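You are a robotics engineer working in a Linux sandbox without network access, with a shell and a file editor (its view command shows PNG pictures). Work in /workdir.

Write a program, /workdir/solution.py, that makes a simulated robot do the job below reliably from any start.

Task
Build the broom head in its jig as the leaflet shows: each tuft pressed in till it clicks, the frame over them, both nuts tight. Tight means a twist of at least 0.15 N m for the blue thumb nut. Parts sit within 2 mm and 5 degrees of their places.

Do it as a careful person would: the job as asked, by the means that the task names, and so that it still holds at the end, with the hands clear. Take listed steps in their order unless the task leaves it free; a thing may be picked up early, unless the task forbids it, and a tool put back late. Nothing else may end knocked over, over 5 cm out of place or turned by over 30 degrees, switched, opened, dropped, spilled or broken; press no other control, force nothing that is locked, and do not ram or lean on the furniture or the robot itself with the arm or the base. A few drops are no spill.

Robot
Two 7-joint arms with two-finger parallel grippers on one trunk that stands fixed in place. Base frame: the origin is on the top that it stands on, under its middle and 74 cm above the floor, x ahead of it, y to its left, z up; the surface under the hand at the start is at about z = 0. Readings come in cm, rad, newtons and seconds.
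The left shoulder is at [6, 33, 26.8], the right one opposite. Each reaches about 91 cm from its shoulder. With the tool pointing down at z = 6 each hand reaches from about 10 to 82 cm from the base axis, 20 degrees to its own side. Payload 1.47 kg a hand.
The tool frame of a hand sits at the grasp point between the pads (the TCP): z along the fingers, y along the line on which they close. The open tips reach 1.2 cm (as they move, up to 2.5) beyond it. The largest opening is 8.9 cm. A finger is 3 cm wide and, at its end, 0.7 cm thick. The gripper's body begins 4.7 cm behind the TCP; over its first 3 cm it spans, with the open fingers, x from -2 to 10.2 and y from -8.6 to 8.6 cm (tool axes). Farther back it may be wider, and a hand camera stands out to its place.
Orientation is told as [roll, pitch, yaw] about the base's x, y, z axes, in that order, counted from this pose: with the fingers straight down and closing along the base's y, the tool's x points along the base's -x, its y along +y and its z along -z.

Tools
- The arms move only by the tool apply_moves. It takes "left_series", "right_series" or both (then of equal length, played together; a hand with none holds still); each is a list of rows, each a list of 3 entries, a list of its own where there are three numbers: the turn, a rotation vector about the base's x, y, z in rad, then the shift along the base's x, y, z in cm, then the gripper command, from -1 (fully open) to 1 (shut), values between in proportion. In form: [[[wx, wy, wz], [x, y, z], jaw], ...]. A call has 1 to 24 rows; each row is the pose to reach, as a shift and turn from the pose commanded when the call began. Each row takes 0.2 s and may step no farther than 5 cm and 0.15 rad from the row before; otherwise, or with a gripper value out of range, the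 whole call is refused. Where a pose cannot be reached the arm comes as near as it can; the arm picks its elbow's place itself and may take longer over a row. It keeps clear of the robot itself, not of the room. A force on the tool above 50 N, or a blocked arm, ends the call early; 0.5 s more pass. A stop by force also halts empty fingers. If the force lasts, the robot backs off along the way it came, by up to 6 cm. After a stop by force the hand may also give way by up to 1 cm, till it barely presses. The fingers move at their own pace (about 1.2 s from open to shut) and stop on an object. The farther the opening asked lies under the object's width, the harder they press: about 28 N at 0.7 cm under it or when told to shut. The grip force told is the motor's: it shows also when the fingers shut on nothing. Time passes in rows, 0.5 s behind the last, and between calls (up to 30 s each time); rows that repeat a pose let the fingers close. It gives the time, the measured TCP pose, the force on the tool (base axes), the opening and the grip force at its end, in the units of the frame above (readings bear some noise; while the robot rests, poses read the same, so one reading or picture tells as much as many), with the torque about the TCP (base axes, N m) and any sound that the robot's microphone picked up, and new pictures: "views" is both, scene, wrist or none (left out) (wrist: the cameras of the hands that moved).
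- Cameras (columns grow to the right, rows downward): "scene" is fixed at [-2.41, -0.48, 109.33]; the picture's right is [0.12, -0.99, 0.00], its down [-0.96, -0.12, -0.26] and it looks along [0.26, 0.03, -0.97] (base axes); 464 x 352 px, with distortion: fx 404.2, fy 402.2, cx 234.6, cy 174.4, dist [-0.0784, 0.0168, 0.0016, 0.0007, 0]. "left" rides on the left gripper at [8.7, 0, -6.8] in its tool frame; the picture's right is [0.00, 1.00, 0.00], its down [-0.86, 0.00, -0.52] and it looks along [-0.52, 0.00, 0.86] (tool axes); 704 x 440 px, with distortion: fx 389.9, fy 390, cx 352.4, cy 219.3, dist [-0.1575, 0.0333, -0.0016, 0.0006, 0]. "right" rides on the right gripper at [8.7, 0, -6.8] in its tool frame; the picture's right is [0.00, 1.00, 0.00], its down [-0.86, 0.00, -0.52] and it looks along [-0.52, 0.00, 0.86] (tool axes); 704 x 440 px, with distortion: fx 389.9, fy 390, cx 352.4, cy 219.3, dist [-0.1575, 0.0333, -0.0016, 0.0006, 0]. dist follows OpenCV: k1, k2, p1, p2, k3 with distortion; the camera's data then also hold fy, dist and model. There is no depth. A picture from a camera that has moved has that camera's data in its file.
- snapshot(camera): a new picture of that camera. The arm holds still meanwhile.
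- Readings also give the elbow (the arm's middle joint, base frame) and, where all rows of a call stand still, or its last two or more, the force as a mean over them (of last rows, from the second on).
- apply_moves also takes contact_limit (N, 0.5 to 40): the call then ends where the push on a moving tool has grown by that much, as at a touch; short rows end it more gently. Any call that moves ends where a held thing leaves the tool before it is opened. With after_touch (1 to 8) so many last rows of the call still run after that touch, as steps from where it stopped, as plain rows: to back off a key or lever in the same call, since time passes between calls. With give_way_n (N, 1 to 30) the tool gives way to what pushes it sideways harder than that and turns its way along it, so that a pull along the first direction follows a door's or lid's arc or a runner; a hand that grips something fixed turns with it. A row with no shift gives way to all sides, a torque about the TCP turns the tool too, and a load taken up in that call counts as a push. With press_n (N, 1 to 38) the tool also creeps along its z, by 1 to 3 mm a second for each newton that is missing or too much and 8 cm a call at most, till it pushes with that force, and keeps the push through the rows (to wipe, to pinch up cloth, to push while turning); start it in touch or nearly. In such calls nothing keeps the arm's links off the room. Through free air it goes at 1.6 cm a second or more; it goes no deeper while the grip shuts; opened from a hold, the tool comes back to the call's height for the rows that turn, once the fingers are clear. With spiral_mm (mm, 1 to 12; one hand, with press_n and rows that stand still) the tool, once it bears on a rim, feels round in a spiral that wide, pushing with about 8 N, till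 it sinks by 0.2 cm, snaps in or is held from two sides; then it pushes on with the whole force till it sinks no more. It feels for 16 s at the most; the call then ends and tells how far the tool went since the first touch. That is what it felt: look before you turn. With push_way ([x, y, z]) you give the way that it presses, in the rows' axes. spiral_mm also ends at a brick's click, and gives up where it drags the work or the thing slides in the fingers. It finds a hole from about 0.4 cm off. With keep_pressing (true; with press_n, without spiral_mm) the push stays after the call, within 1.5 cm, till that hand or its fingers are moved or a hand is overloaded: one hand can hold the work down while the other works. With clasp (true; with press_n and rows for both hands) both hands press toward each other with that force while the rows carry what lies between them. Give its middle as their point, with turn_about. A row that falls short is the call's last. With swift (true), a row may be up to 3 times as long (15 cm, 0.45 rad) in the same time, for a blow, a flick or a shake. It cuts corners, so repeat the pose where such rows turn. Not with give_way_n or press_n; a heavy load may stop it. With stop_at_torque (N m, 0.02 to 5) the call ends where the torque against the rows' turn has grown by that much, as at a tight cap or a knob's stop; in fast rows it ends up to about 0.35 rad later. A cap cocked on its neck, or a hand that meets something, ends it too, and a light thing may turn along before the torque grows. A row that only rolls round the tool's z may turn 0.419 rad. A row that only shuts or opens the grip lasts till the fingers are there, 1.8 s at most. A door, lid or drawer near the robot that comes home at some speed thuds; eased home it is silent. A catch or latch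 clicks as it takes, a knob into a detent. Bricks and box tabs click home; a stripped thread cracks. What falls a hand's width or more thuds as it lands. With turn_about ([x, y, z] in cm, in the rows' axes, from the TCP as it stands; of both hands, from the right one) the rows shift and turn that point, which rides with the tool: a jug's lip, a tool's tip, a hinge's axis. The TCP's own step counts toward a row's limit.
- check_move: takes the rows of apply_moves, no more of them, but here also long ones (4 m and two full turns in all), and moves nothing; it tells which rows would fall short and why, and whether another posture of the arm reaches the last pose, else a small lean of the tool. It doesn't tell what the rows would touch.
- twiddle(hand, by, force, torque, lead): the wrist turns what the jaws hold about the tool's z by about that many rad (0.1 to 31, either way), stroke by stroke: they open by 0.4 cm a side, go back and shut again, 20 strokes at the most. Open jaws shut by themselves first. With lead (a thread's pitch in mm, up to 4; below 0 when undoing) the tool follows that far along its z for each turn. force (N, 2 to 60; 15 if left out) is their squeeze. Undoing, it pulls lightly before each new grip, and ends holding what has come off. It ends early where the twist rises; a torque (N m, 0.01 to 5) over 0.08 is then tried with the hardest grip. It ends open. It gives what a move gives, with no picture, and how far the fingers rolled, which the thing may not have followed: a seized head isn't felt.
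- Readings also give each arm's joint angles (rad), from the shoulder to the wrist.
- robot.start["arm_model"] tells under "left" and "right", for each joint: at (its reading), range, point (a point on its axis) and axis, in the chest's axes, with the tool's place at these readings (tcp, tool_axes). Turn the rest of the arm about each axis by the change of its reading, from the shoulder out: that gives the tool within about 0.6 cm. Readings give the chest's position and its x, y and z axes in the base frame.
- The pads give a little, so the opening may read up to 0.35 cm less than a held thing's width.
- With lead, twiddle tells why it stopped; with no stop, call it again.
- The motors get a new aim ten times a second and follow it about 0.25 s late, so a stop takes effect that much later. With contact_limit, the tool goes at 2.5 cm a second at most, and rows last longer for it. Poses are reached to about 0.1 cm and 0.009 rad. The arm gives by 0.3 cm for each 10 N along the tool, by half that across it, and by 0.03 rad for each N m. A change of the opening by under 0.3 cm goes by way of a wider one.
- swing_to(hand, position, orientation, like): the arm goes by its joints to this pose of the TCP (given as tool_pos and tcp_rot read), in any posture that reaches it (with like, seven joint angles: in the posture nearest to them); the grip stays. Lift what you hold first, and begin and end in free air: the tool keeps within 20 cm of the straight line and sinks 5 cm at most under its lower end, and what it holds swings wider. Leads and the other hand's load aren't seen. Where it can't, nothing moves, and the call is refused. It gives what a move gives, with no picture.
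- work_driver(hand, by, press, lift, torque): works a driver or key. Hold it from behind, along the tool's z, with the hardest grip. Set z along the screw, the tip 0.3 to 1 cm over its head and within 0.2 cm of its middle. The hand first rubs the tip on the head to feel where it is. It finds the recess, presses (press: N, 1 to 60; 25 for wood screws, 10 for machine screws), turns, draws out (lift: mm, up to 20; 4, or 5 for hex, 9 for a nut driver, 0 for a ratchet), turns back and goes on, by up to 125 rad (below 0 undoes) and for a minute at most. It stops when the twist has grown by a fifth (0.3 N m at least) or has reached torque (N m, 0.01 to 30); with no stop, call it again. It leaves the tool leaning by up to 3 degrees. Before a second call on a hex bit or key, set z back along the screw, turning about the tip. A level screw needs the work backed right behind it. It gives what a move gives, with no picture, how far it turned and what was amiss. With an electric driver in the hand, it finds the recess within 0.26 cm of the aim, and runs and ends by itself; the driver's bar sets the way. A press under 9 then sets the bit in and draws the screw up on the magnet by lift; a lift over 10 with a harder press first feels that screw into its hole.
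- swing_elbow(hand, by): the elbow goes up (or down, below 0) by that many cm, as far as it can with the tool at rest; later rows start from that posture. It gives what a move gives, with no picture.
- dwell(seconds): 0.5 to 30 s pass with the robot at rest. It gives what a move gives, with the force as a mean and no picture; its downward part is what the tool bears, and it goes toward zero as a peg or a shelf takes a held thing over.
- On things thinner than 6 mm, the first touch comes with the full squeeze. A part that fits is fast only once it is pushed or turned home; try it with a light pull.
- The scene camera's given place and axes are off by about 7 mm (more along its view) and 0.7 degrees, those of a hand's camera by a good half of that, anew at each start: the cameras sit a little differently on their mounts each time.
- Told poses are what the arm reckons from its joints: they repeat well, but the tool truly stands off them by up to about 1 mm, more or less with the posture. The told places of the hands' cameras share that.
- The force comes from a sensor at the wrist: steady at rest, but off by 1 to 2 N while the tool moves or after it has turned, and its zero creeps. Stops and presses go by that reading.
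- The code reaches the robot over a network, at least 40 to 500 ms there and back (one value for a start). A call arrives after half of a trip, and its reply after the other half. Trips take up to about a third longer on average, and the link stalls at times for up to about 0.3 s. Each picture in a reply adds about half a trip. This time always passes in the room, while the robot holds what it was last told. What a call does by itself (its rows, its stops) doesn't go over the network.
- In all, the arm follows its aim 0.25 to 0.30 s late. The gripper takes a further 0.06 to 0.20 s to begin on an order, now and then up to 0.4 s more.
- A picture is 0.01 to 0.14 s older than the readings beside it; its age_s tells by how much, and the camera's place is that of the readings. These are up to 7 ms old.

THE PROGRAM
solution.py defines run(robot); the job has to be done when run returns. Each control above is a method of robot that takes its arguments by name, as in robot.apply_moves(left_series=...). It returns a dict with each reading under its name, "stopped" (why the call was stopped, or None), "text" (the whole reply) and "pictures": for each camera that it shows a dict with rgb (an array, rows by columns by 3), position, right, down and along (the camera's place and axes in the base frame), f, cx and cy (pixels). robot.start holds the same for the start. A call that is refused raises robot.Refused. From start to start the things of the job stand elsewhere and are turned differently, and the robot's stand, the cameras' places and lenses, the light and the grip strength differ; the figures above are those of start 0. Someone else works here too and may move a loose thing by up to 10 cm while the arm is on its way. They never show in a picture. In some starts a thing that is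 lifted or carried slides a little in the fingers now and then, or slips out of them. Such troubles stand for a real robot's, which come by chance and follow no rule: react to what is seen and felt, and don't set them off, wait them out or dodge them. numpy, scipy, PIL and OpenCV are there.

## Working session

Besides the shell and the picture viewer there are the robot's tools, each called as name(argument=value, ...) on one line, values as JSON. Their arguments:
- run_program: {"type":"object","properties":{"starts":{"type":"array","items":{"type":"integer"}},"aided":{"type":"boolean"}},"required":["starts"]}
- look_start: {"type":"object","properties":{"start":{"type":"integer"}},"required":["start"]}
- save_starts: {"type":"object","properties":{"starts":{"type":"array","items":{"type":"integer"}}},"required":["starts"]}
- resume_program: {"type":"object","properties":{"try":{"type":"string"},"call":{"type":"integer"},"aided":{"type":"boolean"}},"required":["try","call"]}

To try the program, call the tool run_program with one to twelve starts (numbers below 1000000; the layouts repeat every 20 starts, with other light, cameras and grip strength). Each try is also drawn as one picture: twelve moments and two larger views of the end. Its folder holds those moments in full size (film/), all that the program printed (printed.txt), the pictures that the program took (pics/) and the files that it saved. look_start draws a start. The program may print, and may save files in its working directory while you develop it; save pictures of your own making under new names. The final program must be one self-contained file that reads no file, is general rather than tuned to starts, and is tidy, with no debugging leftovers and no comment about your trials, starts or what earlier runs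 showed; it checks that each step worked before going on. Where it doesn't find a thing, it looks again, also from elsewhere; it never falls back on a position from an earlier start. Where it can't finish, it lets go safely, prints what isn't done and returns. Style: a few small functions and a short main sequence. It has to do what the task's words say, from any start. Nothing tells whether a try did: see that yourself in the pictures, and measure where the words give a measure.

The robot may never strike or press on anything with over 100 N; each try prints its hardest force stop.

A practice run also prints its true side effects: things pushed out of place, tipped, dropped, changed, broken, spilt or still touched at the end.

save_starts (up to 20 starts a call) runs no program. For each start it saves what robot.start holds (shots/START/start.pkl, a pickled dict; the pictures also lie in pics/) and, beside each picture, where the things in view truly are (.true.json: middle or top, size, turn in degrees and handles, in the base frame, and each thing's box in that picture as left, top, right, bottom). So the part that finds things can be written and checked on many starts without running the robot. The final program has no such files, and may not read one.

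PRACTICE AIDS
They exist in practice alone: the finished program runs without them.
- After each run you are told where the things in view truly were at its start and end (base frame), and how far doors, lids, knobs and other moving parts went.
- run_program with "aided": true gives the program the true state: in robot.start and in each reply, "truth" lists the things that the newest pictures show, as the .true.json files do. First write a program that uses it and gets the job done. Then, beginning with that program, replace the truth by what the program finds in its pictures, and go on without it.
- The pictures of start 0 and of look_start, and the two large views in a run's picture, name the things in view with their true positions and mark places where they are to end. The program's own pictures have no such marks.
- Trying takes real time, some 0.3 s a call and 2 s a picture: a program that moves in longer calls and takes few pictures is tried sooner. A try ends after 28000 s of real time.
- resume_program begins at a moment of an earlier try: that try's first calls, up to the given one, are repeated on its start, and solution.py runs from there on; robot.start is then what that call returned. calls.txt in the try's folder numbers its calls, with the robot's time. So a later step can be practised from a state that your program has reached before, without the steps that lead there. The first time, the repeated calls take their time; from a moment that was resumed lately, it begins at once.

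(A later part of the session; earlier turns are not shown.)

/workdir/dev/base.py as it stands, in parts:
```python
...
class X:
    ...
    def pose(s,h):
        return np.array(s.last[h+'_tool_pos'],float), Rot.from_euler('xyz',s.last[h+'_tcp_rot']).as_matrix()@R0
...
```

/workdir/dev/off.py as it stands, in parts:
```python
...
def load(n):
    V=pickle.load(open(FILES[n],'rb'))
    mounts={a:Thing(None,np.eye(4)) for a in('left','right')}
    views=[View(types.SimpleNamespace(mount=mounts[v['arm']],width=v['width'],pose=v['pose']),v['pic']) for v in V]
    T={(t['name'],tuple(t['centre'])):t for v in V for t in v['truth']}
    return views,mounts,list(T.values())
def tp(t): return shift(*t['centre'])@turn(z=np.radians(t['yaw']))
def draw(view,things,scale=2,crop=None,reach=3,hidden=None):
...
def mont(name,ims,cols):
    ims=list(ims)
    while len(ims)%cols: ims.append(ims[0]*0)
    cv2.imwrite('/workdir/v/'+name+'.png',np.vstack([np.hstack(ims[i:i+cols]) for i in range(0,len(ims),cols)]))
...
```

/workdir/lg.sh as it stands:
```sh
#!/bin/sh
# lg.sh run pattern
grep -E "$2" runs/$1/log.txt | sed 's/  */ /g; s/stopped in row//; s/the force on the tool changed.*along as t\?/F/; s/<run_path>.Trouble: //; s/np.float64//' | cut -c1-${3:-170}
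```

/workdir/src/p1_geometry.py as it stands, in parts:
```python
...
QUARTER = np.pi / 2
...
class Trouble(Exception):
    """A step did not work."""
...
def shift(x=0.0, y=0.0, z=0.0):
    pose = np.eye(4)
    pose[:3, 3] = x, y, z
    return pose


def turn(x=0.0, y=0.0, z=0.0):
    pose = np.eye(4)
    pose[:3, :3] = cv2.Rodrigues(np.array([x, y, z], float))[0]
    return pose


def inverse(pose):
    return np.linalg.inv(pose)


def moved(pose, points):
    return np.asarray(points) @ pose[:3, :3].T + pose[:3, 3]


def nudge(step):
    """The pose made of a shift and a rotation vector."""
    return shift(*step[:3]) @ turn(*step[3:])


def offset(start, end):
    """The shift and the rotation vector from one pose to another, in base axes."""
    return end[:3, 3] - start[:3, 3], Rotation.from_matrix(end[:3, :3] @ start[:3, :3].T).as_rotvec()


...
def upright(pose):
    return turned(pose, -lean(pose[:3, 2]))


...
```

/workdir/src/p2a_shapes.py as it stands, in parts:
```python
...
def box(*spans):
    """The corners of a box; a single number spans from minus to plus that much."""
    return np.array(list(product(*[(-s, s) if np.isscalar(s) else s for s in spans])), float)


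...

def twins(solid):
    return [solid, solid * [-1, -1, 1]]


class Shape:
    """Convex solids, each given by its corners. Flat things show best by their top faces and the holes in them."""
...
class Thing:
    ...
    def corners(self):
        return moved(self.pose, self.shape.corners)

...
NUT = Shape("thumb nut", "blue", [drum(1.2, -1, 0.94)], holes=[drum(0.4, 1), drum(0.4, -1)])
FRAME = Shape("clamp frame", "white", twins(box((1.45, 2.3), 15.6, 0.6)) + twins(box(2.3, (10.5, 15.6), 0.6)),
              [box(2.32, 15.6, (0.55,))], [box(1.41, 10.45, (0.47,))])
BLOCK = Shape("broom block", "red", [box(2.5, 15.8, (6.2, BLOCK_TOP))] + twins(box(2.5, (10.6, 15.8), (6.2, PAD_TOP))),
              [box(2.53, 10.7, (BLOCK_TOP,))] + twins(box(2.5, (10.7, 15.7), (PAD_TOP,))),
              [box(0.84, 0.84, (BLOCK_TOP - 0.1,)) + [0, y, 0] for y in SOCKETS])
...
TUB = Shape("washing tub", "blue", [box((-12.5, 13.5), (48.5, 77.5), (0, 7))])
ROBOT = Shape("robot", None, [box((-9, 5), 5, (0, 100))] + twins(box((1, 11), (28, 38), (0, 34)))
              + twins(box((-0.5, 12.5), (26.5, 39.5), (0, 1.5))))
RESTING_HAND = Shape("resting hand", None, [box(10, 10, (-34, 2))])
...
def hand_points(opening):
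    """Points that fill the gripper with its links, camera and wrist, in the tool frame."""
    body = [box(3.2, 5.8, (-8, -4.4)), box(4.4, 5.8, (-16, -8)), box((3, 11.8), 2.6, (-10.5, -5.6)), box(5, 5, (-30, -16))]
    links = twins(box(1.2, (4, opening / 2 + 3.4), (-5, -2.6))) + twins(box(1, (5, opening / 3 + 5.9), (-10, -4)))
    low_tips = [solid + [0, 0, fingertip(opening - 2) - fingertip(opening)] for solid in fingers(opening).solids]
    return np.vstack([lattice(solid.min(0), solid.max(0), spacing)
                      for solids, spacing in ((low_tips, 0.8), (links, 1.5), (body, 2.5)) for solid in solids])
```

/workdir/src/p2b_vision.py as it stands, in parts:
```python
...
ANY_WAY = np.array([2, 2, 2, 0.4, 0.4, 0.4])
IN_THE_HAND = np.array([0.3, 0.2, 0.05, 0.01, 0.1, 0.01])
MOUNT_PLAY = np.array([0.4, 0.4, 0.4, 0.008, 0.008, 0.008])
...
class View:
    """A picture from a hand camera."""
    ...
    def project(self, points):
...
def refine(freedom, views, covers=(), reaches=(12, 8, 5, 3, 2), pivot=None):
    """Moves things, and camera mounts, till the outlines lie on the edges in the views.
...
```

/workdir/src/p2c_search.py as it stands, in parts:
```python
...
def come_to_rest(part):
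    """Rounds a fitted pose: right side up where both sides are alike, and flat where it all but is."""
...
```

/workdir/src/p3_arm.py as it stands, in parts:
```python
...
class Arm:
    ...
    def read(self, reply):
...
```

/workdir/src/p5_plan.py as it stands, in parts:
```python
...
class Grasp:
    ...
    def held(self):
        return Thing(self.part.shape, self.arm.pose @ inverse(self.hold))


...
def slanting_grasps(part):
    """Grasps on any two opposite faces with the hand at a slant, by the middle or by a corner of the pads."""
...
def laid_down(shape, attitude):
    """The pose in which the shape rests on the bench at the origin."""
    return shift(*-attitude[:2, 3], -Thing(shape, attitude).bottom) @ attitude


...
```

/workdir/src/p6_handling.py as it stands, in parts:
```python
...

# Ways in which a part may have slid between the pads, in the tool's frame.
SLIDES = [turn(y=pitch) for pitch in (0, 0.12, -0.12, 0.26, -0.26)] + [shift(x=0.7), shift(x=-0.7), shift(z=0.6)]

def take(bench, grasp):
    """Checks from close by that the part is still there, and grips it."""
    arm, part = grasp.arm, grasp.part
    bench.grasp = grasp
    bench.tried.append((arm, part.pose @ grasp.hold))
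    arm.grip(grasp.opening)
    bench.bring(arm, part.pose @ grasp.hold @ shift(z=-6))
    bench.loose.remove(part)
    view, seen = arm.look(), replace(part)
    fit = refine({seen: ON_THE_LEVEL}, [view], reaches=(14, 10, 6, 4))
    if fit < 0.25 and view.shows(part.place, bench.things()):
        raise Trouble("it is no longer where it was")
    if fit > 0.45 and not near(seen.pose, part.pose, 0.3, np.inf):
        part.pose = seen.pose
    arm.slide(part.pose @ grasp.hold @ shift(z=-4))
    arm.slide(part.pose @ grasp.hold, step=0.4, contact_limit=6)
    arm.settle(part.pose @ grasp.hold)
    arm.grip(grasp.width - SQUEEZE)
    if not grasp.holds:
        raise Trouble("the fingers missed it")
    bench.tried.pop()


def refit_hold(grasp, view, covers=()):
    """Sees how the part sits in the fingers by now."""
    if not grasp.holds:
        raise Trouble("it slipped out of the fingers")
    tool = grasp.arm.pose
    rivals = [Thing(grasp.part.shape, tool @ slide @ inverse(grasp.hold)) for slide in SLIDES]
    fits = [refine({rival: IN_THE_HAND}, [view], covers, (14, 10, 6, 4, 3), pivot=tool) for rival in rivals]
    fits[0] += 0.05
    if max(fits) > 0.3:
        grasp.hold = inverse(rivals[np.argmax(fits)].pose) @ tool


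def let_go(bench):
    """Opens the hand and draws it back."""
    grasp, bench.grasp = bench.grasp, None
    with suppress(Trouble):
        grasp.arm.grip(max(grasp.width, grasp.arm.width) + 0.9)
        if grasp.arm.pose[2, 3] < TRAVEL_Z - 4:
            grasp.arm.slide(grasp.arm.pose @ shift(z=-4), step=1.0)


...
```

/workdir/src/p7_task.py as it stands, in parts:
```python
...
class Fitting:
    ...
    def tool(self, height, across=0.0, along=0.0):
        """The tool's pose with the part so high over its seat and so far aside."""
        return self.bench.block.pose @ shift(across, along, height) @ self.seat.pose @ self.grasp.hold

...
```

```bash
cd /workdir && cat >> dev/off.py <<'E'
def lv(run,i):
    d=pickle.load(open(f'/workdir/runs/{run}/v{i:03d}.pkl' if not isinstance(i,str) else i,'rb'))
    pic={**d['pic'],'rgb':cv2.imdecode(d['pic']['rgb'],1)}
    v=View(types.SimpleNamespace(mount=Thing(None,d['mount']),width=d['width'],pose=d['pose']),pic); v.d=d; G=globals()
    v.tool=d['pose']; v.truth=d['truth'] or []
    if d['block'] is not None:
        v.block=Thing(BLOCK,d['block']); v.head=[Thing(G[k],d['block']@p) for k,p in d['mounted']]
    v.part=None; v.holds=False
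    if d['grasp']:
        k,p,hold,v.holds=d['grasp']; v.part=Thing(G[k],d['pose']@inverse(hold) if v.holds else p)
    return v
def true_of(v,th):
    key={'yellow':'yellow br','black':'black br','blue':'nut','white':'frame','red':'block'}[th.shape.colour]
    c=[t for t in v.truth if key in t['name']]
    return min(c,key=lambda t:np.linalg.norm(th.place-t['centre'])) if c else None
E
cat > /tmp/q.py <<'E'
exec(open('/workdir/dev/off.py').read())
ims=[]
for i in(25,34,35,90,91,183):
    v=lv('013_start1',i); th=[v.part]
    im=draw(v,th,2,640)
    ims.append(cv2.resize(im,None,fx=.75,fy=.75,interpolation=cv2.INTER_AREA))
mont('a',ims,3)
E
python3 /tmp/q.py
```

```text
(no output)
```

View /workdir/v/a.png

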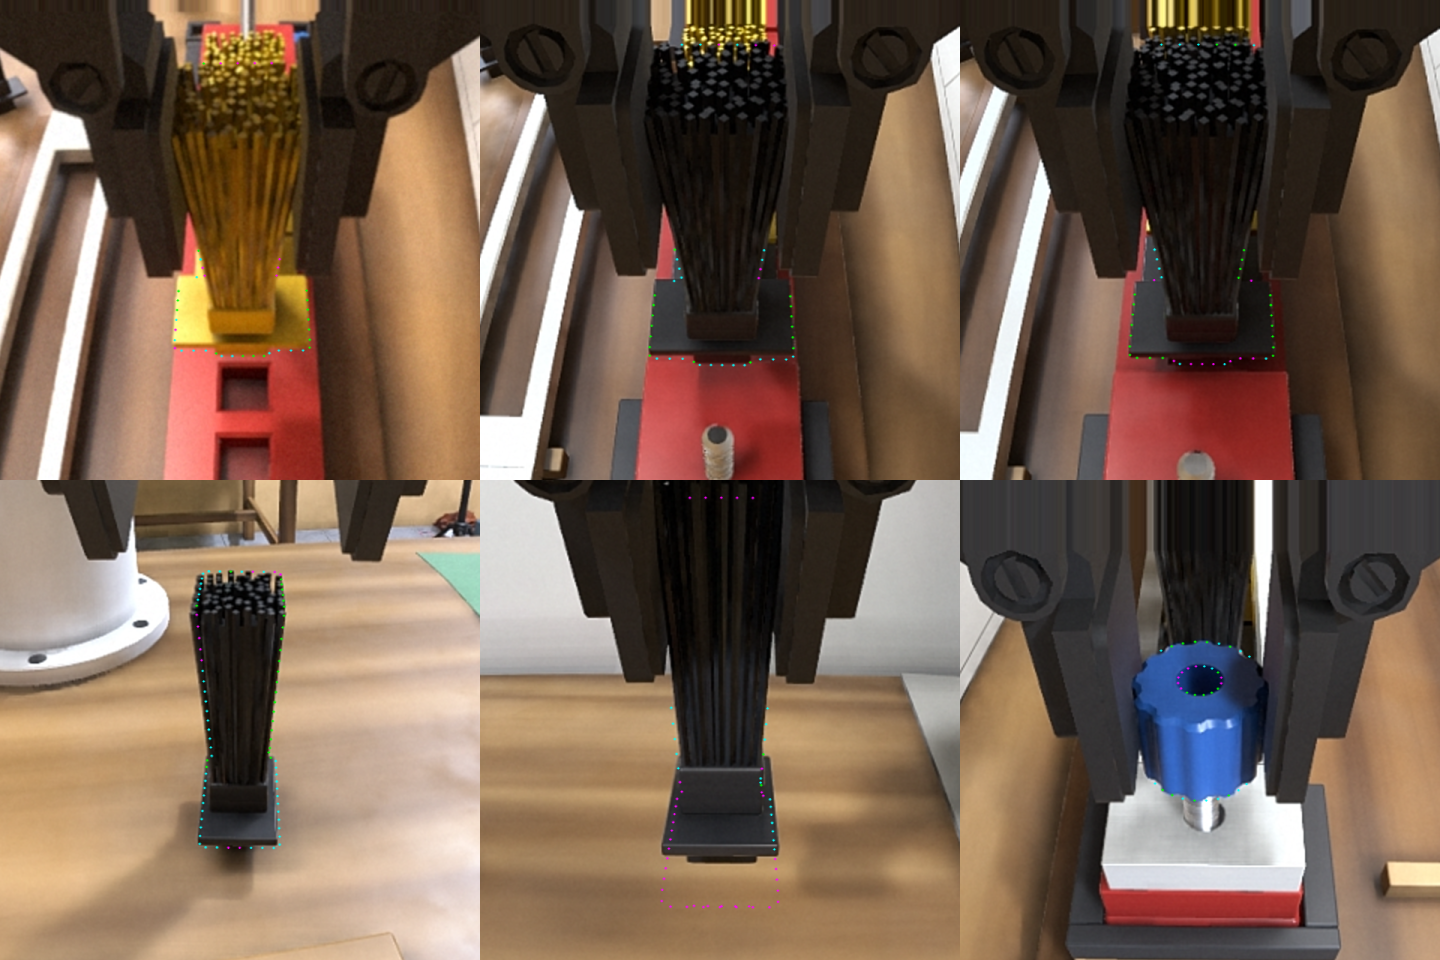

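```bash
cd /workdir && cat > /tmp/q.py <<'E'
exec(open('/workdir/dev/off.py').read())
v=lv('013_start1',91); t=true_of(v,v.part); print(t,v.part.place,v.tool,v.told[:3,3])
T=Thing(v.part.shape,tp(t))
print(v.project(v.part.corners[8:16]).round(),v.project(T.corners[8:16]).round())
mont('a',[draw(v,[v.part],1),draw(v,[T],1)],2)
E
python3 /tmp/q.py
```

```text
{'name': 'black bristle tuft', 'centre': [53.1, 40.3, 8.3], 'size': [2.4, 3.8, 8.6], 'yaw': 90.0, 'tilt': 1, 'foot_top_z': [3.9, 12.6]} [52.67 40.29  7.4 ] [[-0.87  0.    0.5  52.28]
 [ 0.    1.   -0.   40.29]
 [-0.5   0.   -0.87 11.29]
 [ 0.    0.    0.    1.  ]] [41.42 40.27 12.86]
[[402. 121.]
 [403. 128.]
 [391. 189.]
 [392. 195.]
 [325. 121.]
 [325. 128.]
 [331. 188.]
 [330. 195.]] [[331. 214.]
 [330. 221.]
 [325. 152.]
 [324. 160.]
 [392. 215.]
 [392. 221.]
 [403. 153.]
 [403. 161.]]
```

View /workdir/v/a.png

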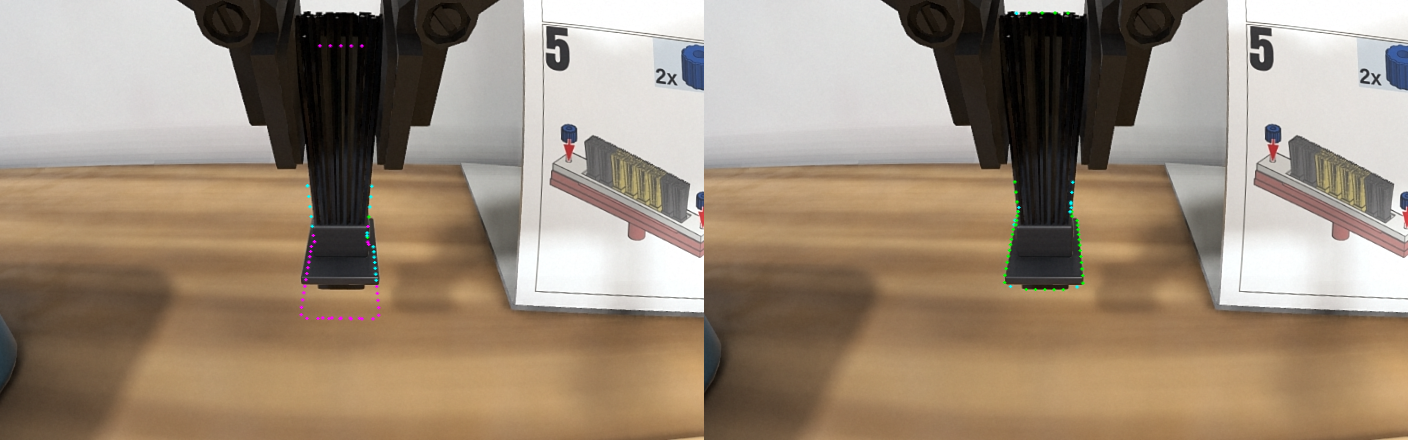

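```bash
cd /workdir && cat > dev/t10.py <<'E'
exec(open('/workdir/dev/off.py').read())
FREE=np.array([1,.2,1,.01,.2,.01])
for run in sys.argv[1:]:
  prev=False
  for f in sorted(glob.glob(f'/workdir/runs/{run}/v*.pkl')):
    d=pickle.load(open(f,'rb')); h=bool(d['grasp'] and d['grasp'][3]); first=h and not prev; prev=h
    if not first: continue
    v=lv(run,f); t=true_of(v,v.part); R=v.tool[:3,:3].T
    out=[run[-7:],f[-7:-4],v.d['arm'][0],v.part.shape.colour[:3],R@(v.part.place-t['centre']),t['tilt']]
    for fr in(IN_THE_HAND,FREE):
        p=replace(v.part); q=refine({p:fr},[v],[x for x in v.head if p.shape in(x.shape,FRAME)],(8,5,3,2),pivot=v.tool)
        foot=[0,0,p.shape.corners[:,2].min()]
        out+=['|','%.2f'%q,R@(p.place-t['centre']),'%.1f'%np.degrees((R@offset(v.part.pose,p.pose)[1])[1])]
    print(*out)
E
python3 dev/t10.py 013_start1 013_start15 013_start16 013_start19 | sed 's/  */ /g'; ./lg.sh 013_start15 . | sed -n '/TROUBLE/{x;p;x;q};H;/MOUNT/h' 
```

```text
_start1 019 r yel [-0.19 -0.01 -0.02] 1 | 0.69 [-0.13 -0.01 -0.02] 0.6 | 0.69 [-0.12 -0.02 0.01] 0.1
_start1 022 r yel [-0.02 -0.02 -0. ] 1 | 0.77 [-0.03 -0.02 0. ] 0.6 | 0.69 [-0.03 -0.02 -0.1 ] 1.8
_start1 025 r yel [-0.02 0.02 0.06] 0 | 0.68 [-0.08 0.03 0.06] 0.1 | 0.74 [-0.06 0.04 -0.12] 1.4
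_start1 028 r yel [ 0.05 -0.05 0.04] 0 | 0.73 [-0.04 0.03 0.03] -0.6 | 0.82 [-0.12 0.03 -0.03] 1.9
_start1 031 l bla [0.09 0.03 0.05] 1 | 0.69 [ 0.08 -0.08 0.05] -0.2 | 0.69 [ 0.09 -0.09 0.04] -0.3
_start1 034 l bla [ 0.02 -0.04 0.06] 0 | 0.68 [-0.08 -0.03 0.05] 0.5 | 0.68 [-0.05 -0.03 0.02] 0.4
_start1 085 r bla [-0.04 -0.03 0.03] 0 | 0.72 [-0.06 0. 0.04] 0.1 | 0.76 [-0.11 0.01 0.16] -0.3
_start1 091 l bla [ 0.82 -0.01 0.57] 1 | 0.17 [ 0.86 -0.1 0.56] 0.5 | 0.64 [ 0.35 -0.02 -0.17] 1.9
_start1 093 l bla [-0.12 0.06 0.35] 0 | 0.48 [-0.19 0.04 0.35] -0.1 | 0.61 [-0.07 0.07 0.04] 0.9
_start1 122 l bla [-0.17 0.01 0.26] 0 | 0.49 [-0.25 -0. 0.26] 0.1 | 0.54 [-0.35 -0.01 0.3 ] 1.8
_start1 150 l bla [-0.06 0.06 0.02] 0 | 0.61 [-0.07 0.05 0.03] 0.7 | 0.64 [-0.15 0.04 0.18] 0.7
_start1 178 l whi [ 0.07 -0.01 0.01] 0 | 0.87 [ 0.07 0.03 -0.01] 0.0 | 0.87 [ 0.06 0.03 -0.02] -0.0
_start1 182 l blu [-0.04 0.03 0.04] 1 | 0.42 [0.01 0.06 0.04] -1.0 | 0.43 [-0.02 0.05 0.06] -1.5
_start1 185 l blu [-0.05 0.02 -0.05] 0 | 0.38 [ 0.14 0.03 -0.04] 1.5 | 0.44 [ 0.02 -0.01 0.09] 1.0
start15 020 r yel [-0. 0.06 0.06] 1 | 0.72 [ 0. -0. 0.06] 0.0 | 0.73 [ 0.09 -0. -0.02] -0.5
start15 023 r yel [ 0.02 -0.04 -0.08] 0 | 0.63 [-0.07 -0.07 -0.09] -1.3 | 0.62 [-0.04 -0.06 -0.09] -0.5
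start15 026 r yel [-0.08 0.04 0.03] 1 | 0.79 [-0.06 -0.04 0.03] 0.8 | 0.81 [-0.04 -0.04 -0.04] 1.1
start15 029 r yel [-0.11 0.06 0.07] 1 | 0.68 [-0.11 -0.02 0.07] -0.4 | 0.80 [-0.18 -0.04 -0.04] 2.8
start15 032 l bla [-0.14 -0.03 0.42] 1 | 0.42 [-0.25 0.07 0.41] -0.7 | 0.49 [0.05 0.09 0.19] -2.2
start15 037 r bla [0.12 0.08 0.08] 1 | 0.64 [ 0.01 -0.01 0.07] 0.1 | 0.68 [ 0.06 0. -0.04] 0.6
start15 042 l bla [-0.07 -0.09 0.04] 1 | 0.62 [-0.09 0.02 0.04] 0.2 | 0.64 [ 0.03 0.04 -0.05] -0.7
start15 045 l bla [0.09 0.03 0.42] 0 | 0.36 [-0.13 -0. 0.39] -1.9 | 0.37 [-0.11 -0.03 0.57] -3.7
start15 072 l bla [0.08 0.04 0.03] 0 | 0.66 [-0.09 -0.02 0.02] -0.4 | 0.71 [-0.01 -0.02 -0.08] -0.5
start15 094 r whi [-0.07 0.03 -0.62] 1 | 0.40 [ 0.13 0.07 -0.62] 4.9 | 0.85 [-0.1 -0.01 0.07] -0.6
start15 098 r blu [-0.09 0.02 0. ] 0 | 0.37 [-0.08 -0.04 0. ] -1.4 | 0.40 [-0.23 -0.04 0.11] -2.5
start15 179 l blu [-0.18 0.02 0.02] 0 | 0.40 [0.03 0.08 0.03] 0.6 | 0.47 [-0.1 0.09 0.17] 2.0
start16 019 r yel [-0.06 0.03 0.06] 0 | 0.67 [-0.04 0.03 0.05] -0.5 | 0.68 [-0.02 0.03 -0.03] -0.1
start16 022 r yel [0.03 0. 0.02] 1 | 0.52 [-0.08 -0.06 0.01] -1.1 | 0.61 [-0.03 -0.07 -0.1 ] -0.9
start16 025 r yel [ 0.02 -0.04 0. ] 0 | 0.75 [0.01 0.01 0. ] 0.4 | 0.78 [-0.03 0.02 -0.04] 1.5
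start19 019 r yel [-0.1 0.04 -0.08] 0 | 0.69 [-0.05 0.03 -0.08] 0.5 | 0.71 [ 0.12 0.03 -0.15] -1.3
start19 022 r yel [0.05 0. 0.06] 0 | 0.61 [-0.02 0.04 0.04] -1.0 | 0.70 [-0.08 0.05 -0.09] 2.0
start19 025 r yel [-0.02 0.01 -0.11] 0 | 0.82 [-0.01 -0.01 -0.11] 0.4 | 0.83 [-0.02 -0.01 -0.15] 1.0
 327 548 MOUNT 7 black tuft [ 0. 9.1 11.2]
 327 548 take left black tuft [52.95 23.48 4.3 ] tilt 0 tool 0 effort 1.5 room 1.8
 339 570 taken v44 [0.86] moved [0. 0. 0.] w 2.46 err [-0.03 -0.02 0.03] tilt 1/0 dyaw 1
 344 581 hold v45 [0.49, 0.13, 0.47, 0.09, 0.25, 0.11, 0.59, 0.49] d [-0.55 -0.03 0.05] [0. 2.2 0. ] err [-0. -0.46 -0.46] tilt 0/2 dyaw 0
 344 581 head 0.77 [0.02 0.46] -0.04 err [ 0.03 0.37 -
 349 587 hold v46 [0.61, 0.62, 0.6, 0.11, 0.0, 0.51, 0.61, 0.46] d [0. 0.15 0.01] [-0.2 0.6 0. ] err [ 0.11 -0.52 -0.42] tilt 2/1 dyaw 0
 349 587 head 0.75 [0.06 0.02] 0.20 err [ 0.09 0.39 -
 353 595 . l None  11 (left hand): F [39.51, 5.8, 15.95] [-0.4, 0.3, 0.8]
 353 595 touch (1.0, 9) z 12.64>12.15 xy [ 0.06 -0.06] F [-0.4 0.3 0.8] err [ 0.09 -0.52 -0.45] tilt 2/1 dyaw 0
 359 600 hold v47 [0.62, 0.6, 0.41, 0.1, 0.0, 0.54, 0.39, 0.52] d [-0.01 -0.18 -0.01] [ 0.2 -0.2 0. ] err [-0.04 -0.51 -0.47] tilt 3/0 dyaw 0
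 359 600 head 0.77 [-0.07 -0. ] -0.08 err [ 0.02 0.39 -
 363 608 . l None  11 (left hand): F [39.61, 5.79, 15.98] [0.2, 0.2, 0.8]
 363 608 touch (1.0, 9) z 12.55>12.18 xy [ 0.08 -0.11] F [0.2 0.2 0.8] err [-0.04 -0.52 -0.42] tilt 2/0 dyaw -0
 369 614 hold v48 [0.59, 0.63, 0.61, 0.07, 0.0, 0.46, 0.59, 0.47] d [-0.04 0.01 0.01] [-0. 0.7 0. ] err [-0.06 -0.54 -0.47] tilt 2/1 dyaw 0
 369 614 head 0.78 [ 0.02 -0.02] -0.09 err [ 0.04 0.37 -
 373 621 . l None  11 (left hand): F [39.66, 5.96, 15.95] [-0.4, 0.3, 1.2]
 373 621 touch (1.0, 9) z 12.64>12.16 xy [ 0.02 -0.06] F [-0.4 0.3 1.2] err [-0.08 -0.54 -0.44] tilt 3/0 dyaw 0
 379 627 hold v49 [0.62, 0.59, 0.35, 0.13, 0.0, 0.53, 0.33, 0.46] d [0. 0.14 0. ] [-0.1 0.3 -0. ] err [ 0.04 -0.59 -0.5 ] tilt 3/0 dyaw -0
 379 627 head 0.76 [0.04 0.04] 0.11 err [ 0.08 0.4 -
 383 634 . l None  11 (left hand): F [39.56, 5.76, 15.96] [-0.3, 0.3, 1.0]
 383 634 touch (1.0, 9) z 12.66>12.16 xy [ 0.09 -0.04] F [-0.3 0.3 1. ] err [ 0.06 -0.64 -0.44] tilt 3/1 dyaw 0
 389 640 hold v50 [0.56, 0.57, 0.33, 0.1, 0.0, 0.49, 0.54, 0.51] d [-0.01 -0.18 0. ] [0.2 0.2 0. ] err [-0.03 -0.62 -0.43] tilt 3/0 dyaw 0
 389 640 head 0.77 [-0.1 -0.01] -0.18 err [-0.02 0.39 -
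 393 648 . l None  11 (left hand): F [39.74, 5.9, 15.96] [0.2, -0.7, 0.7]
 393 648 touch (1.0, 9) z 12.65>12.19 xy [ 0.07 -0.02] F [ 0.2 -0.7 0.7] err [-0.03 -0.68 -0.51] tilt 4/0 dyaw -0
 399 654 hold v51 [0.66, 0.65, 0.65, 0.09, 0.0, 0.61, 0.5, 0.59] d [ 0.01 0.18 -0.01] [-0.2 0. -0. ] err [ 0.1 -0.62 -0.53] tilt 3/0 dyaw -0
 399 654 head 0.76 [ 0.1 -0.01] 0.12 err [ 0.08 0.38 -
 403 661 . l None  11 (left hand): F [39.36, 5.89, 15.95] [0.1, 0.0, 0.7]
 403 661 touch (1.0, 9) z 12.53>12.17 xy [-0.02 -0.03] F [0.1 0. 0.7] err [ 0.14 -0.65 -0.53] tilt 3/0 dyaw 0
 409 667 hold v52 [0.48, 0.48, 0.41, 0.12, 0.0, 0.34, 0.38, 0.37] d [ 0.03 -0.15 0.01] [0.1 0.5 0. ] err [-0.04 -0.6 -0.5 ] tilt 3/0 dyaw 0
 409 667 head 0.77 [-0.08 0.03] -0.23 err [ 0.01 0.41 -
 413 675 . l None  11 (left hand): F [39.77, 6.16, 15.93] [-0.4, -0.1, 1.5]
 413 675 touch (1.0, 9) z 12.70>12.17 xy [ 0.06 -0.02] F [-0.4 -0.1 1.5] err [-0.01 -0.61 -0.53] tilt 4/0 dyaw -0
 419 680 hold v53 [0.65, 0.64, 0.39, 0.09, 0.0, 0.63, 0.34, 0.61] d [ 0.03 0.11 -0.01] [-0.1 -0.6 -0. ] err [ 0.08 -0.6 -0.45] tilt 3/0 dyaw -0
 419 680 head 0.76 [ 0.06 -0.02] 0.15 err [ 0.07 0.4 -
 423 688 touch (1.0, 9) z 12.56>11.83 xy [ 0.03 -0.02] F [-0.7 0.8 3.8] err [ 0.04 -0.54 -0.47] tilt 3/0 dyaw 0
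 424 690 . l None  9 (left hand): Fh [39.68, 5.47, 15.59] [0.3, -0.4, 1.0]
 424 690 touch ((1.2300836403339575), 10) z 11.83>11.82 xy [ 0.13 -0.08] F [ 0.3 -0.4 1. ] err [ 0.07 -0.62 -0.48] tilt 2/1 dyaw 0
 425 694 . l None  13 (left hand): F [39.78, 5.34, 15.55] [-0.7, 0.2, 2.0]
 425 694 touch ((1.2174707109642822), 18) z 11.82>11.78 xy [ 0.12 -0.13] F [-0.7 0.2 2. ] err [ 0.19 -0.75 -0.52] tilt 1/1 dyaw 0
```

```bash
cd /workdir && cat > /tmp/q.py <<'E'
exec(open('/workdir/dev/off.py').read())
ims=[]
for i in range(44,55):
    v=lv('013_start15',i); X=inverse(v.tool)@v.told
    print(i,X[:3,3],np.degrees(Rotation.from_matrix(X[:3,:3]).as_rotvec()),v.picture.get('age_s'),v.width,v.tool[:3,3],true_of(v,v.part)['centre'])
    if i in(45,46,47,48,49,50): ims.append(v.picture['rgb'][::-1,::-1,::-1][:300,232:472].copy())
print(v.picture['position'],v.picture['right'])
for m in ims: m[:,120]=255
mont('a',ims,6)
E
python3 /tmp/q.py
```

```text
Traceback (most recent call last):
  File "/tmp/q.py", line 5, in <module>
    print(i,X[:3,3],np.degrees(Rotation.from_matrix(X[:3,:3]).as_rotvec()),v.picture.get('age_s'),v.width,v.tool[:3,3],true_of(v,v.part)['centre'])
                                                                                                  ^^^^^^^
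AttributeError: 'View' object has no attribute 'width'
```

View /workdir/v/a.png

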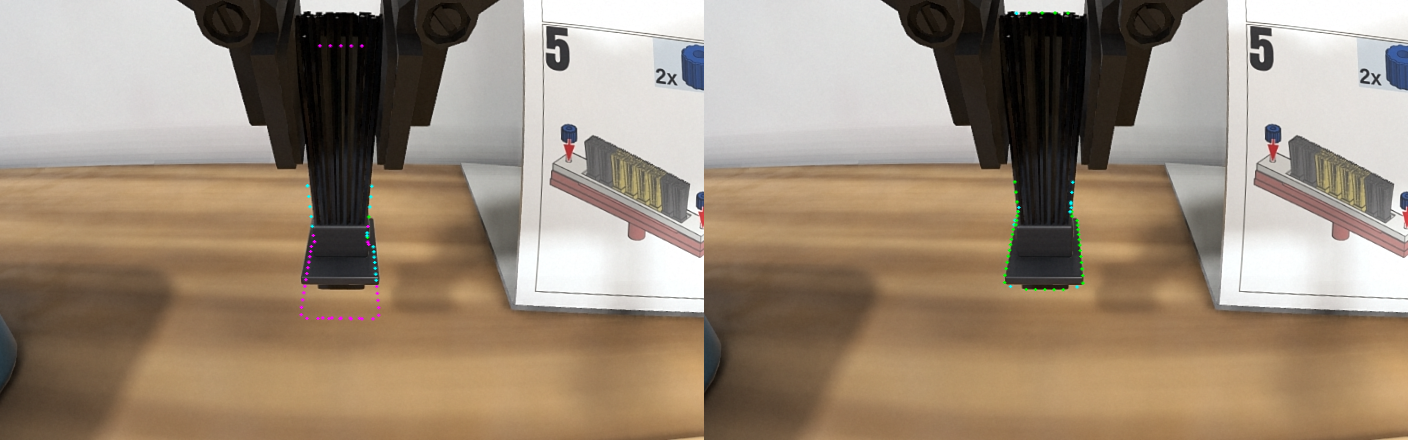

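```bash
cd /workdir && sed -i "s/v.width/v.d['width']/" /tmp/q.py && python3 /tmp/q.py
```

```text
44 [ 8.69 -0.03 -6.77] [-24.33 -24.33  87.51] 0.048 4.29 [52.41 23.15 14.11] [53.0, 23.5, 4.3]
45 [ 8.63 -0.   -6.78] [-24.5  -24.44  87.45] 0.048 2.46 [39.54  6.6  18.48] [39.5, 5.9, 15.1]
46 [ 8.64  0.01 -6.75] [-24.45 -24.4   87.46] 0.03 2.46 [39.58  5.76 16.49] [39.6, 5.0, 13.1]
47 [ 8.61 -0.01 -6.78] [-24.4  -24.45  87.5 ] 0.021 2.46 [39.42  5.84 16.52] [39.4, 5.0, 13.2]
48 [ 8.6   0.02 -6.8 ] [-24.4  -24.4   87.52] 0.025 2.46 [39.59  5.82 16.44] [39.6, 5.0, 13.1]
49 [ 8.61  0.02 -6.77] [-24.38 -24.46  87.44] 0.033 2.46 [39.64  5.95 16.48] [39.7, 5.1, 13.2]
50 [ 8.63 -0.03 -6.76] [-24.46 -24.51  87.44] 0.037 2.46 [39.47  5.93 16.45] [39.4, 5.1, 13.1]
51 [ 8.6   0.   -6.77] [-24.44 -24.43  87.43] 0.029 2.46 [39.59  5.94 16.54] [39.6, 5.1, 13.3]
52 [ 8.62  0.01 -6.79] [-24.38 -24.32  87.54] 0.04 2.46 [39.5   5.93 16.48] [39.5, 5.1, 13.2]
53 [ 8.62 -0.02 -6.78] [-24.32 -24.41  87.48] 0.028 2.46 [39.62  5.91 16.52] [39.6, 5.1, 13.2]
54 [ 8.61  0.04 -6.77] [-24.47 -24.33  87.5 ] 0.046 2.46 [53.81 28.37 11.09] [53.2, 28.1, 7.9]
[61.68 32.84 17.26] [ 0.5  -0.87  0.  ]
```

View /workdir/v/a.png

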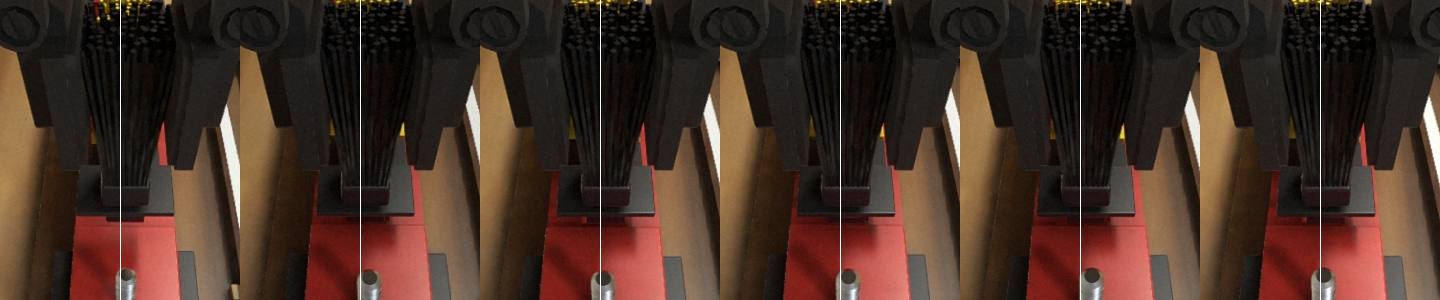

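```bash
cd /workdir && cat > /tmp/q.py <<'E'
exec(open('/workdir/dev/off.py').read())
def sh(a,b,box):
    x0,y0,x1,y1=box; A=cv2.cvtColor(a,cv2.COLOR_RGB2GRAY).astype(np.float32); B=cv2.cvtColor(b,cv2.COLOR_RGB2GRAY).astype(np.float32)
    W=np.array([[1,0,x0],[0,1,y0]],np.float32)
    try: _,W=cv2.findTransformECC(A[y0:y1,x0:x1],B,W,cv2.MOTION_TRANSLATION)
    except Exception: return np.zeros(2)*np.nan
    return W[:,2]-[x0,y0]
v0=lv('013_start15',46); S=np.array([39.5,9.2,11.1]); c=v0.project(S).astype(int)
for i in range(46,54):
    v=lv('013_start15',i); a,b=v0.picture['rgb'],v.picture['rgb']
    print(i,'screwL',sh(a,b,(200,385,260,435)),'screwR',sh(a,b,(440,385,500,435)),'top',sh(a,b,(320,370,380,420)),'ferrule',sh(a,b,(315,228,380,262)),'stud',sh(a,b,(c[0]-18,c[1]-25,c[0]+18,c[1]+18))-(v.project(S)-v0.project(S)))
E
python3 /tmp/q.py
```

```text
46 screwL [0.03 0.05] screwR [0.02 0.04] top [-0.01 -0.04] ferrule [-0.    0.04] stud [ 0. -0.]
47 screwL [ 4.24 -2.08] screwR [-0.38 -0.4 ] top [-0.03  0.26] ferrule [-0.57 -0.56] stud [-0.42  0.37]
48 screwL [ 1.45 -0.75] screwR [-0.23 -0.22] top [-0.01  0.29] ferrule [-0.74 -0.54] stud [0.49 0.78]
49 screwL [ 4.2  -2.13] screwR [-1.01 -1.13] top [-0.    0.37] ferrule [-0.79 -0.52] stud [0.43 0.27]
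50 screwL [ 6.09 -2.94] screwR [-0.8  -0.83] top [0.01 0.39] ferrule [-0.93 -0.46] stud [-0.62  0.86]
51 screwL [ 5.58 -2.89] screwR [-0.49 -0.54] top [-0.03  0.66] ferrule [-1.2  -1.12] stud [0.44 1.05]
52 screwL [ 4.12 -2.28] screwR [-0.49 -0.54] top [0.03 0.72] ferrule [-1.12 -1.2 ] stud [0.28 0.4 ]
53 screwL [ 5.1  -2.69] screwR [-0.66 -0.73] top [-0.05  0.81] ferrule [-1.27 -1.27] stud [-0.09  0.77]
```

```bash
cd /workdir && python3 - <<'E'
p='src/p6_handling.py'; s=open(p).read()
a=s.index("# Ways in which"); b=s.index("def take(")
s=s[:a].rstrip('\n')+"\n\n"+s[b:]
a=s.index("def refit_hold("); b=s.index("def let_go(")
s=s[:a]+'''def slid(part, tool):
    """The part as it is, and as it may have slid or turned between the pads."""
    slides = [shift(z=0.3 * steps) for steps in (0, 1, -1, 2, -2, 3, -3, 4, -4)]
    slides += [tool @ slide @ inverse(tool) for steps in (1, -1, 2, -2) for slide in (shift(x=0.4 * steps), turn(y=0.08 * steps))]
    return [Thing(part.shape, slide @ part.pose) for slide in slides]


def refit_hold(grasp, view, covers=()):
    """Sees how the part sits in the fingers by now."""
    if not grasp.holds:
        raise Trouble("it slipped out of the fingers")
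    tool = grasp.arm.pose
    for _ in range(3):
        rivals = slid(grasp.held, tool)
        fits = [refine({rival: IN_THE_HAND}, [view], covers, (8, 5, 3, 2), pivot=tool) for rival in rivals]
        best = np.argmax(fits) if max(fits) > fits[0] + 0.1 else 0
        if fits[best] > 0.25:
            grasp.hold = inverse(rivals[best].pose) @ tool
        if best == 0:
            return


'''+s[b:]
open(p,'w').write(s)
p='src/p2b_vision.py'; s=open(p).read()
s=s.replace("IN_THE_HAND = np.array([0.3, 0.2, 0.05, 0.01, 0.1, 0.01])","IN_THE_HAND = np.array([0.15, 0.2, 0.12, 0.005, 0.02, 0.01])")
open(p,'w').write(s)
E
cat > dev/t11.py <<'E'
exec(open('/workdir/dev/off.py').read())
import os
exec(os.environ.get('X',''))
rng=np.random.default_rng(0); R_={}
for run in sys.argv[1:]:
  prev=False
  for f in sorted(glob.glob(f'/workdir/runs/{run}/v*.pkl')):
    d=pickle.load(open(f,'rb')); h=bool(d['grasp'] and d['grasp'][3]); first=h and not prev; prev=h
    if not first: continue
    v=lv(run,f); t=true_of(v,v.part); R=v.tool[:3,:3].T; sh=v.part.shape
    if t is None or t['tilt']>1: continue
    ref=shift(*(t['centre']-v.part.place))@upright(v.part.pose); foot=[0,0,sh.corners[:,2].min()]
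    out=[run[-2:],f[-7:-4],sh.colour[:3]]
    for kind,S in (('none',np.eye(4)),('z',shift(z=rng.uniform(.2,1.1)*rng.choice([-1,1]))),('x',v.tool@shift(x=rng.uniform(.2,1)*rng.choice([-1,1]))@inverse(v.tool)),('all',v.tool@nudge(rng.uniform(-1,1,6)*[.6,0,.6,0,.15,0])@inverse(v.tool))):
        P=S@v.tool@nudge(rng.normal(size=6)*[.06,.04,.04,0,.008,0])@inverse(v.tool)@ref
        g=Grasp(Thing(sh,P),inverse(P)@v.tool,2.4,0,arm=types.SimpleNamespace(pose=v.tool,opening=0,width=2.4))
        refit_hold(g,v,[x for x in v.head if sh in(x.shape,FRAME)])
        e=R@(moved(g.held.pose,foot)-moved(ref,foot)); pit=np.degrees((R@offset(ref,g.held.pose)[1])[1])
        R_.setdefault((sh.colour,kind),[]).append([*e,pit])
        if abs(e[:2]).max()>.2: print(*out,kind,e,'%.1f'%pit)
for k,x in sorted(R_.items()): x=np.array(x); print(k,len(x),'med',np.median(x,0),'sd',x.std(0))
E
export OMP_NUM_THREADS=1 OPENBLAS_NUM_THREADS=1; time python3 dev/t11.py '013*' | sed 's/  */ /g'
```

```text
3* 019 yel all [-0.31 0.04 0.46] 3.0
3* 034 bla all [-0.62 -0.09 0.6 ] -4.6
3* 093 bla all [ 0.3 0.13 -0.49] 0.4
3* 122 bla all [-0.39 -0.01 0.28] -3.8
3* 150 bla all [ 0.25 0.1 -0.4 ] 0.6
3* 178 whi x [ 0.21 -0.14 0.1 ] -0.3
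3* 182 blu z [-0.33 0.07 0.37] 0.3
3* 182 blu all [-0.34 -0.06 0.63] 5.5
3* 023 yel x [-0.21 -0.04 0.12] 1.9
3* 042 bla all [-0.31 -0.04 0.39] -0.1
3* 045 bla all [1.55 0.03 0.43] 8.0
3* 094 whi x [-0.69 -0.01 0.06] -0.7
3* 094 whi all [-0.74 -0.01 0.06] -0.6
3* 098 blu all [-0.35 -0.02 0.17] -2.9
3* 179 blu all [-0.55 0.06 0.53] 0.4
3* 022 yel all [-0.41 -0.01 0.45] -0.9
('black', 'all') 12 med [-0.05 -0.01 0.09 -0.07] sd [0.52 0.07 0.32 3.53]
('black', 'none') 12 med [-0.02 0.01 -0.02 -0.01] sd [0.07 0.05 0.03 0.57]
('black', 'x') 12 med [-0.01 0.02 -0. 0.02] sd [0.07 0.05 0.08 0.92]
('black', 'z') 12 med [ 0.09 -0. -0.17 0.24] sd [0.1 0.06 0.19 0.57]
('blue', 'all') 4 med [-0.34 -0. 0.37 1.79] sd [0.16 0.05 0.2 3.17]
('blue', 'none') 4 med [ 0.01 -0. 0.02 0.2 ] sd [0.06 0.05 0.03 0.28]
('blue', 'x') 4 med [ 0.05 -0. 0. -0.16] sd [0.07 0.04 0.04 0.48]
('blue', 'z') 4 med [-0.13 0.03 0.14 -0.1 ] sd [0.11 0.05 0.12 0.46]
('white', 'all') 2 med [-0.43 0.01 0.02 -0.43] sd [0.32 0.02 0.04 0.17]
('white', 'none') 2 med [ 0.02 0.01 0.03 -0.36] sd [0.07 0.02 0.04 0.24]
('white', 'x') 2 med [-0.24 -0.07 0.08 -0.48] sd [0.45 0.06 0.02 0.17]
('white', 'z') 2 med [-0.03 0.01 0.03 -0.38] sd [0.04 0.02 0.05 0.21]
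('yellow', 'all') 14 med [ 0.05 0. -0.09 2.44] sd [0.16 0.04 0.21 2.03]
('yellow', 'none') 14 med [-0.01 -0.01 -0.03 -0.1 ] sd [0.05 0.04 0.04 0.3 ]
('yellow', 'x') 14 med [-0.02 -0.01 0.02 0.48] sd [0.08 0.04 0.06 1.66]
('yellow', 'z') 14 med [ 0.01 -0.01 -0.09 -0.12] sd [0.07 0.05 0.12 0.4 ]
real	0m58.547s
user	0m56.078s
sys	0m0.199s
```

```bash
cd /workdir && cat > /tmp/q.py <<'E'
__name__='x'
exec(open('/workdir/dev/t9.py').read())
p=Thing(NUT,shift(30,0,1.2)@turn(y=-QUARTER)); come_to_rest(p); print(p.pose)
for g in list(slanting_grasps(p))[:36]:
    tool=p.pose@g.hold; z=lambda a: moved(laid_down(NUT,a)@g.hold,hand_points(g.opening))[:,2]
    A=turn(y=np.pi*(g.hold[2,2]>0)); H=hand_points(g.opening)
    print('slant %.0f cam %.1f'%(np.degrees(np.arccos(-tool[2,2])),tool[2,0]),inverse(g.hold)[:3,3],'%.2f'%z(p.pose).min(),H[z(p.pose).argmin()],'%.2f'%z(A).min(),H[z(A).argmin()])
E
python3 /tmp/q.py | sed 's/  */ /g' | grep -v "slant 0\|slant 15"
```

```text
[[ 0. 0. -1. 30. ]
 [ 0. 1. 0. 0. ]
 [ 1. 0. 0. 1.2]
 [ 0. 0. 0. 1. ]]
slant 60 cam -0.9 [0. 0. 0.8] -5.82 [11.8 -2.6 -5.6] -1.19 [-1.6 1.65 2.4 ]
slant 60 cam -0.9 [0.9 0. 1.7] -4.59 [11.8 -2.6 -5.6] -0.86 [-1.6 1.65 2.4 ]
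slant 60 cam -0.9 [1.1 0. 1.9] -4.32 [11.8 -2.6 -5.6] -0.78 [-1.6 1.65 2.4 ]
slant 60 cam -0.9 [1.4 0. 2.2] -3.91 [11.8 -2.6 -5.6] -0.67 [-1.6 1.65 2.4 ]
slant 45 cam -0.7 [0. 0. 0.8] -2.62 [11.8 -2.6 -5.6] -1.26 [-1.6 1.65 2.4 ]
slant 45 cam -0.7 [0.9 0. 1.7] -1.35 [11.8 -2.6 -5.6] -1.26 [-1.6 1.65 2.4 ]
slant 45 cam -0.7 [1.1 0. 1.9] -1.06 [11.8 -2.6 -5.6] -1.26 [-1.6 1.65 2.4 ]
slant 45 cam -0.7 [1.4 0. 2.2] -0.64 [11.8 -2.6 -5.6] -1.26 [-1.6 1.65 2.4 ]
slant 30 cam -0.5 [0. 0. 0.8] -0.99 [1.6 1.65 2.4 ] -1.19 [-1.6 1.65 2.4 ]
slant 30 cam -0.5 [0.9 0. 1.7] 0.24 [1.6 1.65 2.4 ] -1.52 [-1.6 1.65 2.4 ]
slant 30 cam -0.5 [1.1 0. 1.9] 0.52 [1.6 1.65 2.4 ] -1.59 [-1.6 1.65 2.4 ]
slant 30 cam -0.5 [1.4 0. 2.2] 0.93 [1.6 1.65 2.4 ] -1.70 [-1.6 1.65 2.4 ]
slant 30 cam 0.5 [-0. 0. 0.8] -0.99 [-1.6 1.65 2.4 ] -6.08 [11.8 -2.6 -5.6]
slant 30 cam 0.5 [-0.9 0. 1.7] 0.24 [-1.6 1.65 2.4 ] -6.41 [11.8 -2.6 -5.6]
slant 30 cam 0.5 [-1.1 0. 1.9] 0.52 [-1.6 1.65 2.4 ] -6.48 [11.8 -2.6 -5.6]
slant 30 cam 0.5 [-1.4 0. 2.2] 0.93 [-1.6 1.65 2.4 ] -6.59 [11.8 -2.6 -5.6]
slant 45 cam 0.7 [-0. 0. 0.8] -1.06 [-1.6 1.65 2.4 ] -2.88 [11.8 -2.6 -5.6]
slant 45 cam 0.7 [-0.9 0. 1.7] 0.21 [-1.6 1.65 2.4 ] -2.88 [11.8 -2.6 -5.6]
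slant 45 cam 0.7 [-1.1 0. 1.9] 0.49 [-1.6 1.65 2.4 ] -2.88 [11.8 -2.6 -5.6]
slant 45 cam 0.7 [-1.4 0. 2.2] 0.92 [-1.6 1.65 2.4 ] -2.88 [11.8 -2.6 -5.6]
slant 60 cam 0.9 [-0. 0. 0.8] -0.99 [-1.6 1.65 2.4 ] -1.25 [1.6 1.65 2.4 ]
slant 60 cam 0.9 [-0.9 0. 1.7] 0.24 [-1.6 1.65 2.4 ] -0.92 [1.6 1.65 2.4 ]
slant 60 cam 0.9 [-1.1 0. 1.9] 0.52 [-1.6 1.65 2.4 ] -0.84 [1.6 1.65 2.4 ]
slant 60 cam 0.9 [-1.4 0. 2.2] 0.93 [-1.6 1.65 2.4 ] -0.73 [1.6 1.65 2.4 ]
```

```bash
cd /workdir && python3 - <<'E'
p='src/p2a_shapes.py'; s=open(p).read()
s=s.replace('''ROBOT = Shape("robot", None, [box((-9, 5), 5, (0, 100))] + twins(box((1, 11), (28, 38), (0, 34)))
              + twins(box((-0.5, 12.5), (26.5, 39.5), (0, 1.5))))''','''# The camera post, with the berth that a forearm has to give it, and the feet of the two arms.
ROBOT = Shape("robot", None, [box((-9, 5), 5, (0, 30)), box((-9, 8.5), 8.5, (30, 100))]
              + twins(box((1, 11), (28, 38), (0, 34)), 1) + twins(box((-0.5, 12.5), (26.5, 39.5), (0, 1.5)), 1))''')
s=s.replace('''def twins(solid):
    return [solid, solid * [-1, -1, 1]]''','''def twins(solid):
    return [solid, solid * [1, -1, 1]]''').replace(", (0, 34)), 1)",", (0, 34)))").replace("(0, 1.5)), 1))","(0, 1.5))))")
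s=s.replace('FRAME = Shape("clamp frame", "white", twins(box((1.45, 2.3), 15.6, 0.6)) + twins(box(2.3, (10.5, 15.6), 0.6)),',
 'FRAME = Shape("clamp frame", "white",\n              [box(rail, 15.6, 0.6) for rail in ((1.45, 2.3), (-2.3, -1.45))] + twins(box(2.3, (10.5, 15.6), 0.6)),')
s=s.replace("    body = [box(3.2, 5.8, (-8, -4.4)), box(4.4, 5.8, (-16, -8)), box((3, 11.8), 2.6, (-10.5, -5.6)), box(5, 5, (-30, -16))]",
"    body = [box(3.2, 5.8, (-8, -4.4)), box(4.4, 5.8, (-16, -8)), box(5, 5, (-30, -16)),\n            box((3, 11.8), 2.6, (-10.5, -5.6)), box((-6, -4), 2.5, (-13.6, -9))]")
open(p,'w').write(s)
E
grep -n "twins" src/*.py
```

```text
src/p2a_shapes.py:19:def twins(solid):
src/p2a_shapes.py:72:              [box(rail, 15.6, 0.6) for rail in ((1.45, 2.3), (-2.3, -1.45))] + twins(box(2.3, (10.5, 15.6), 0.6)),
src/p2a_shapes.py:74:BLOCK = Shape("broom block", "red", [box(2.5, 15.8, (6.2, BLOCK_TOP))] + twins(box(2.5, (10.6, 15.8), (6.2, PAD_TOP))),
src/p2a_shapes.py:75:              [box(2.53, 10.7, (BLOCK_TOP,))] + twins(box(2.5, (10.7, 15.7), (PAD_TOP,))),
src/p2a_shapes.py:83:            + twins(box((-12.7, -6.3), (11.4, 12.6), (0, FRAME_REST - 0.6)))
src/p2a_shapes.py:84:            + twins(box(3.5, (10.7, 16.5), (0, 6.8))) + twins(box(0.4, (13.8, 14.6), (0, STUD_TOP))))
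src/p2a_shapes.py:91:              + twins(box((1, 11), (28, 38), (0, 34))) + twins(box((-0.5, 12.5), (26.5, 39.5), (0, 1.5))))
src/p2a_shapes.py:102:    return Shape("fingers", None, [twin for part in finger for twin in twins(part + [0, opening / 2, fingertip(opening)])])
src/p2a_shapes.py:110:    links = twins(box(1.2, (4, opening / 2 + 3.4), (-5, -2.6))) + twins(box(1, (5, opening / 3 + 5.9), (-10, -4)))
```

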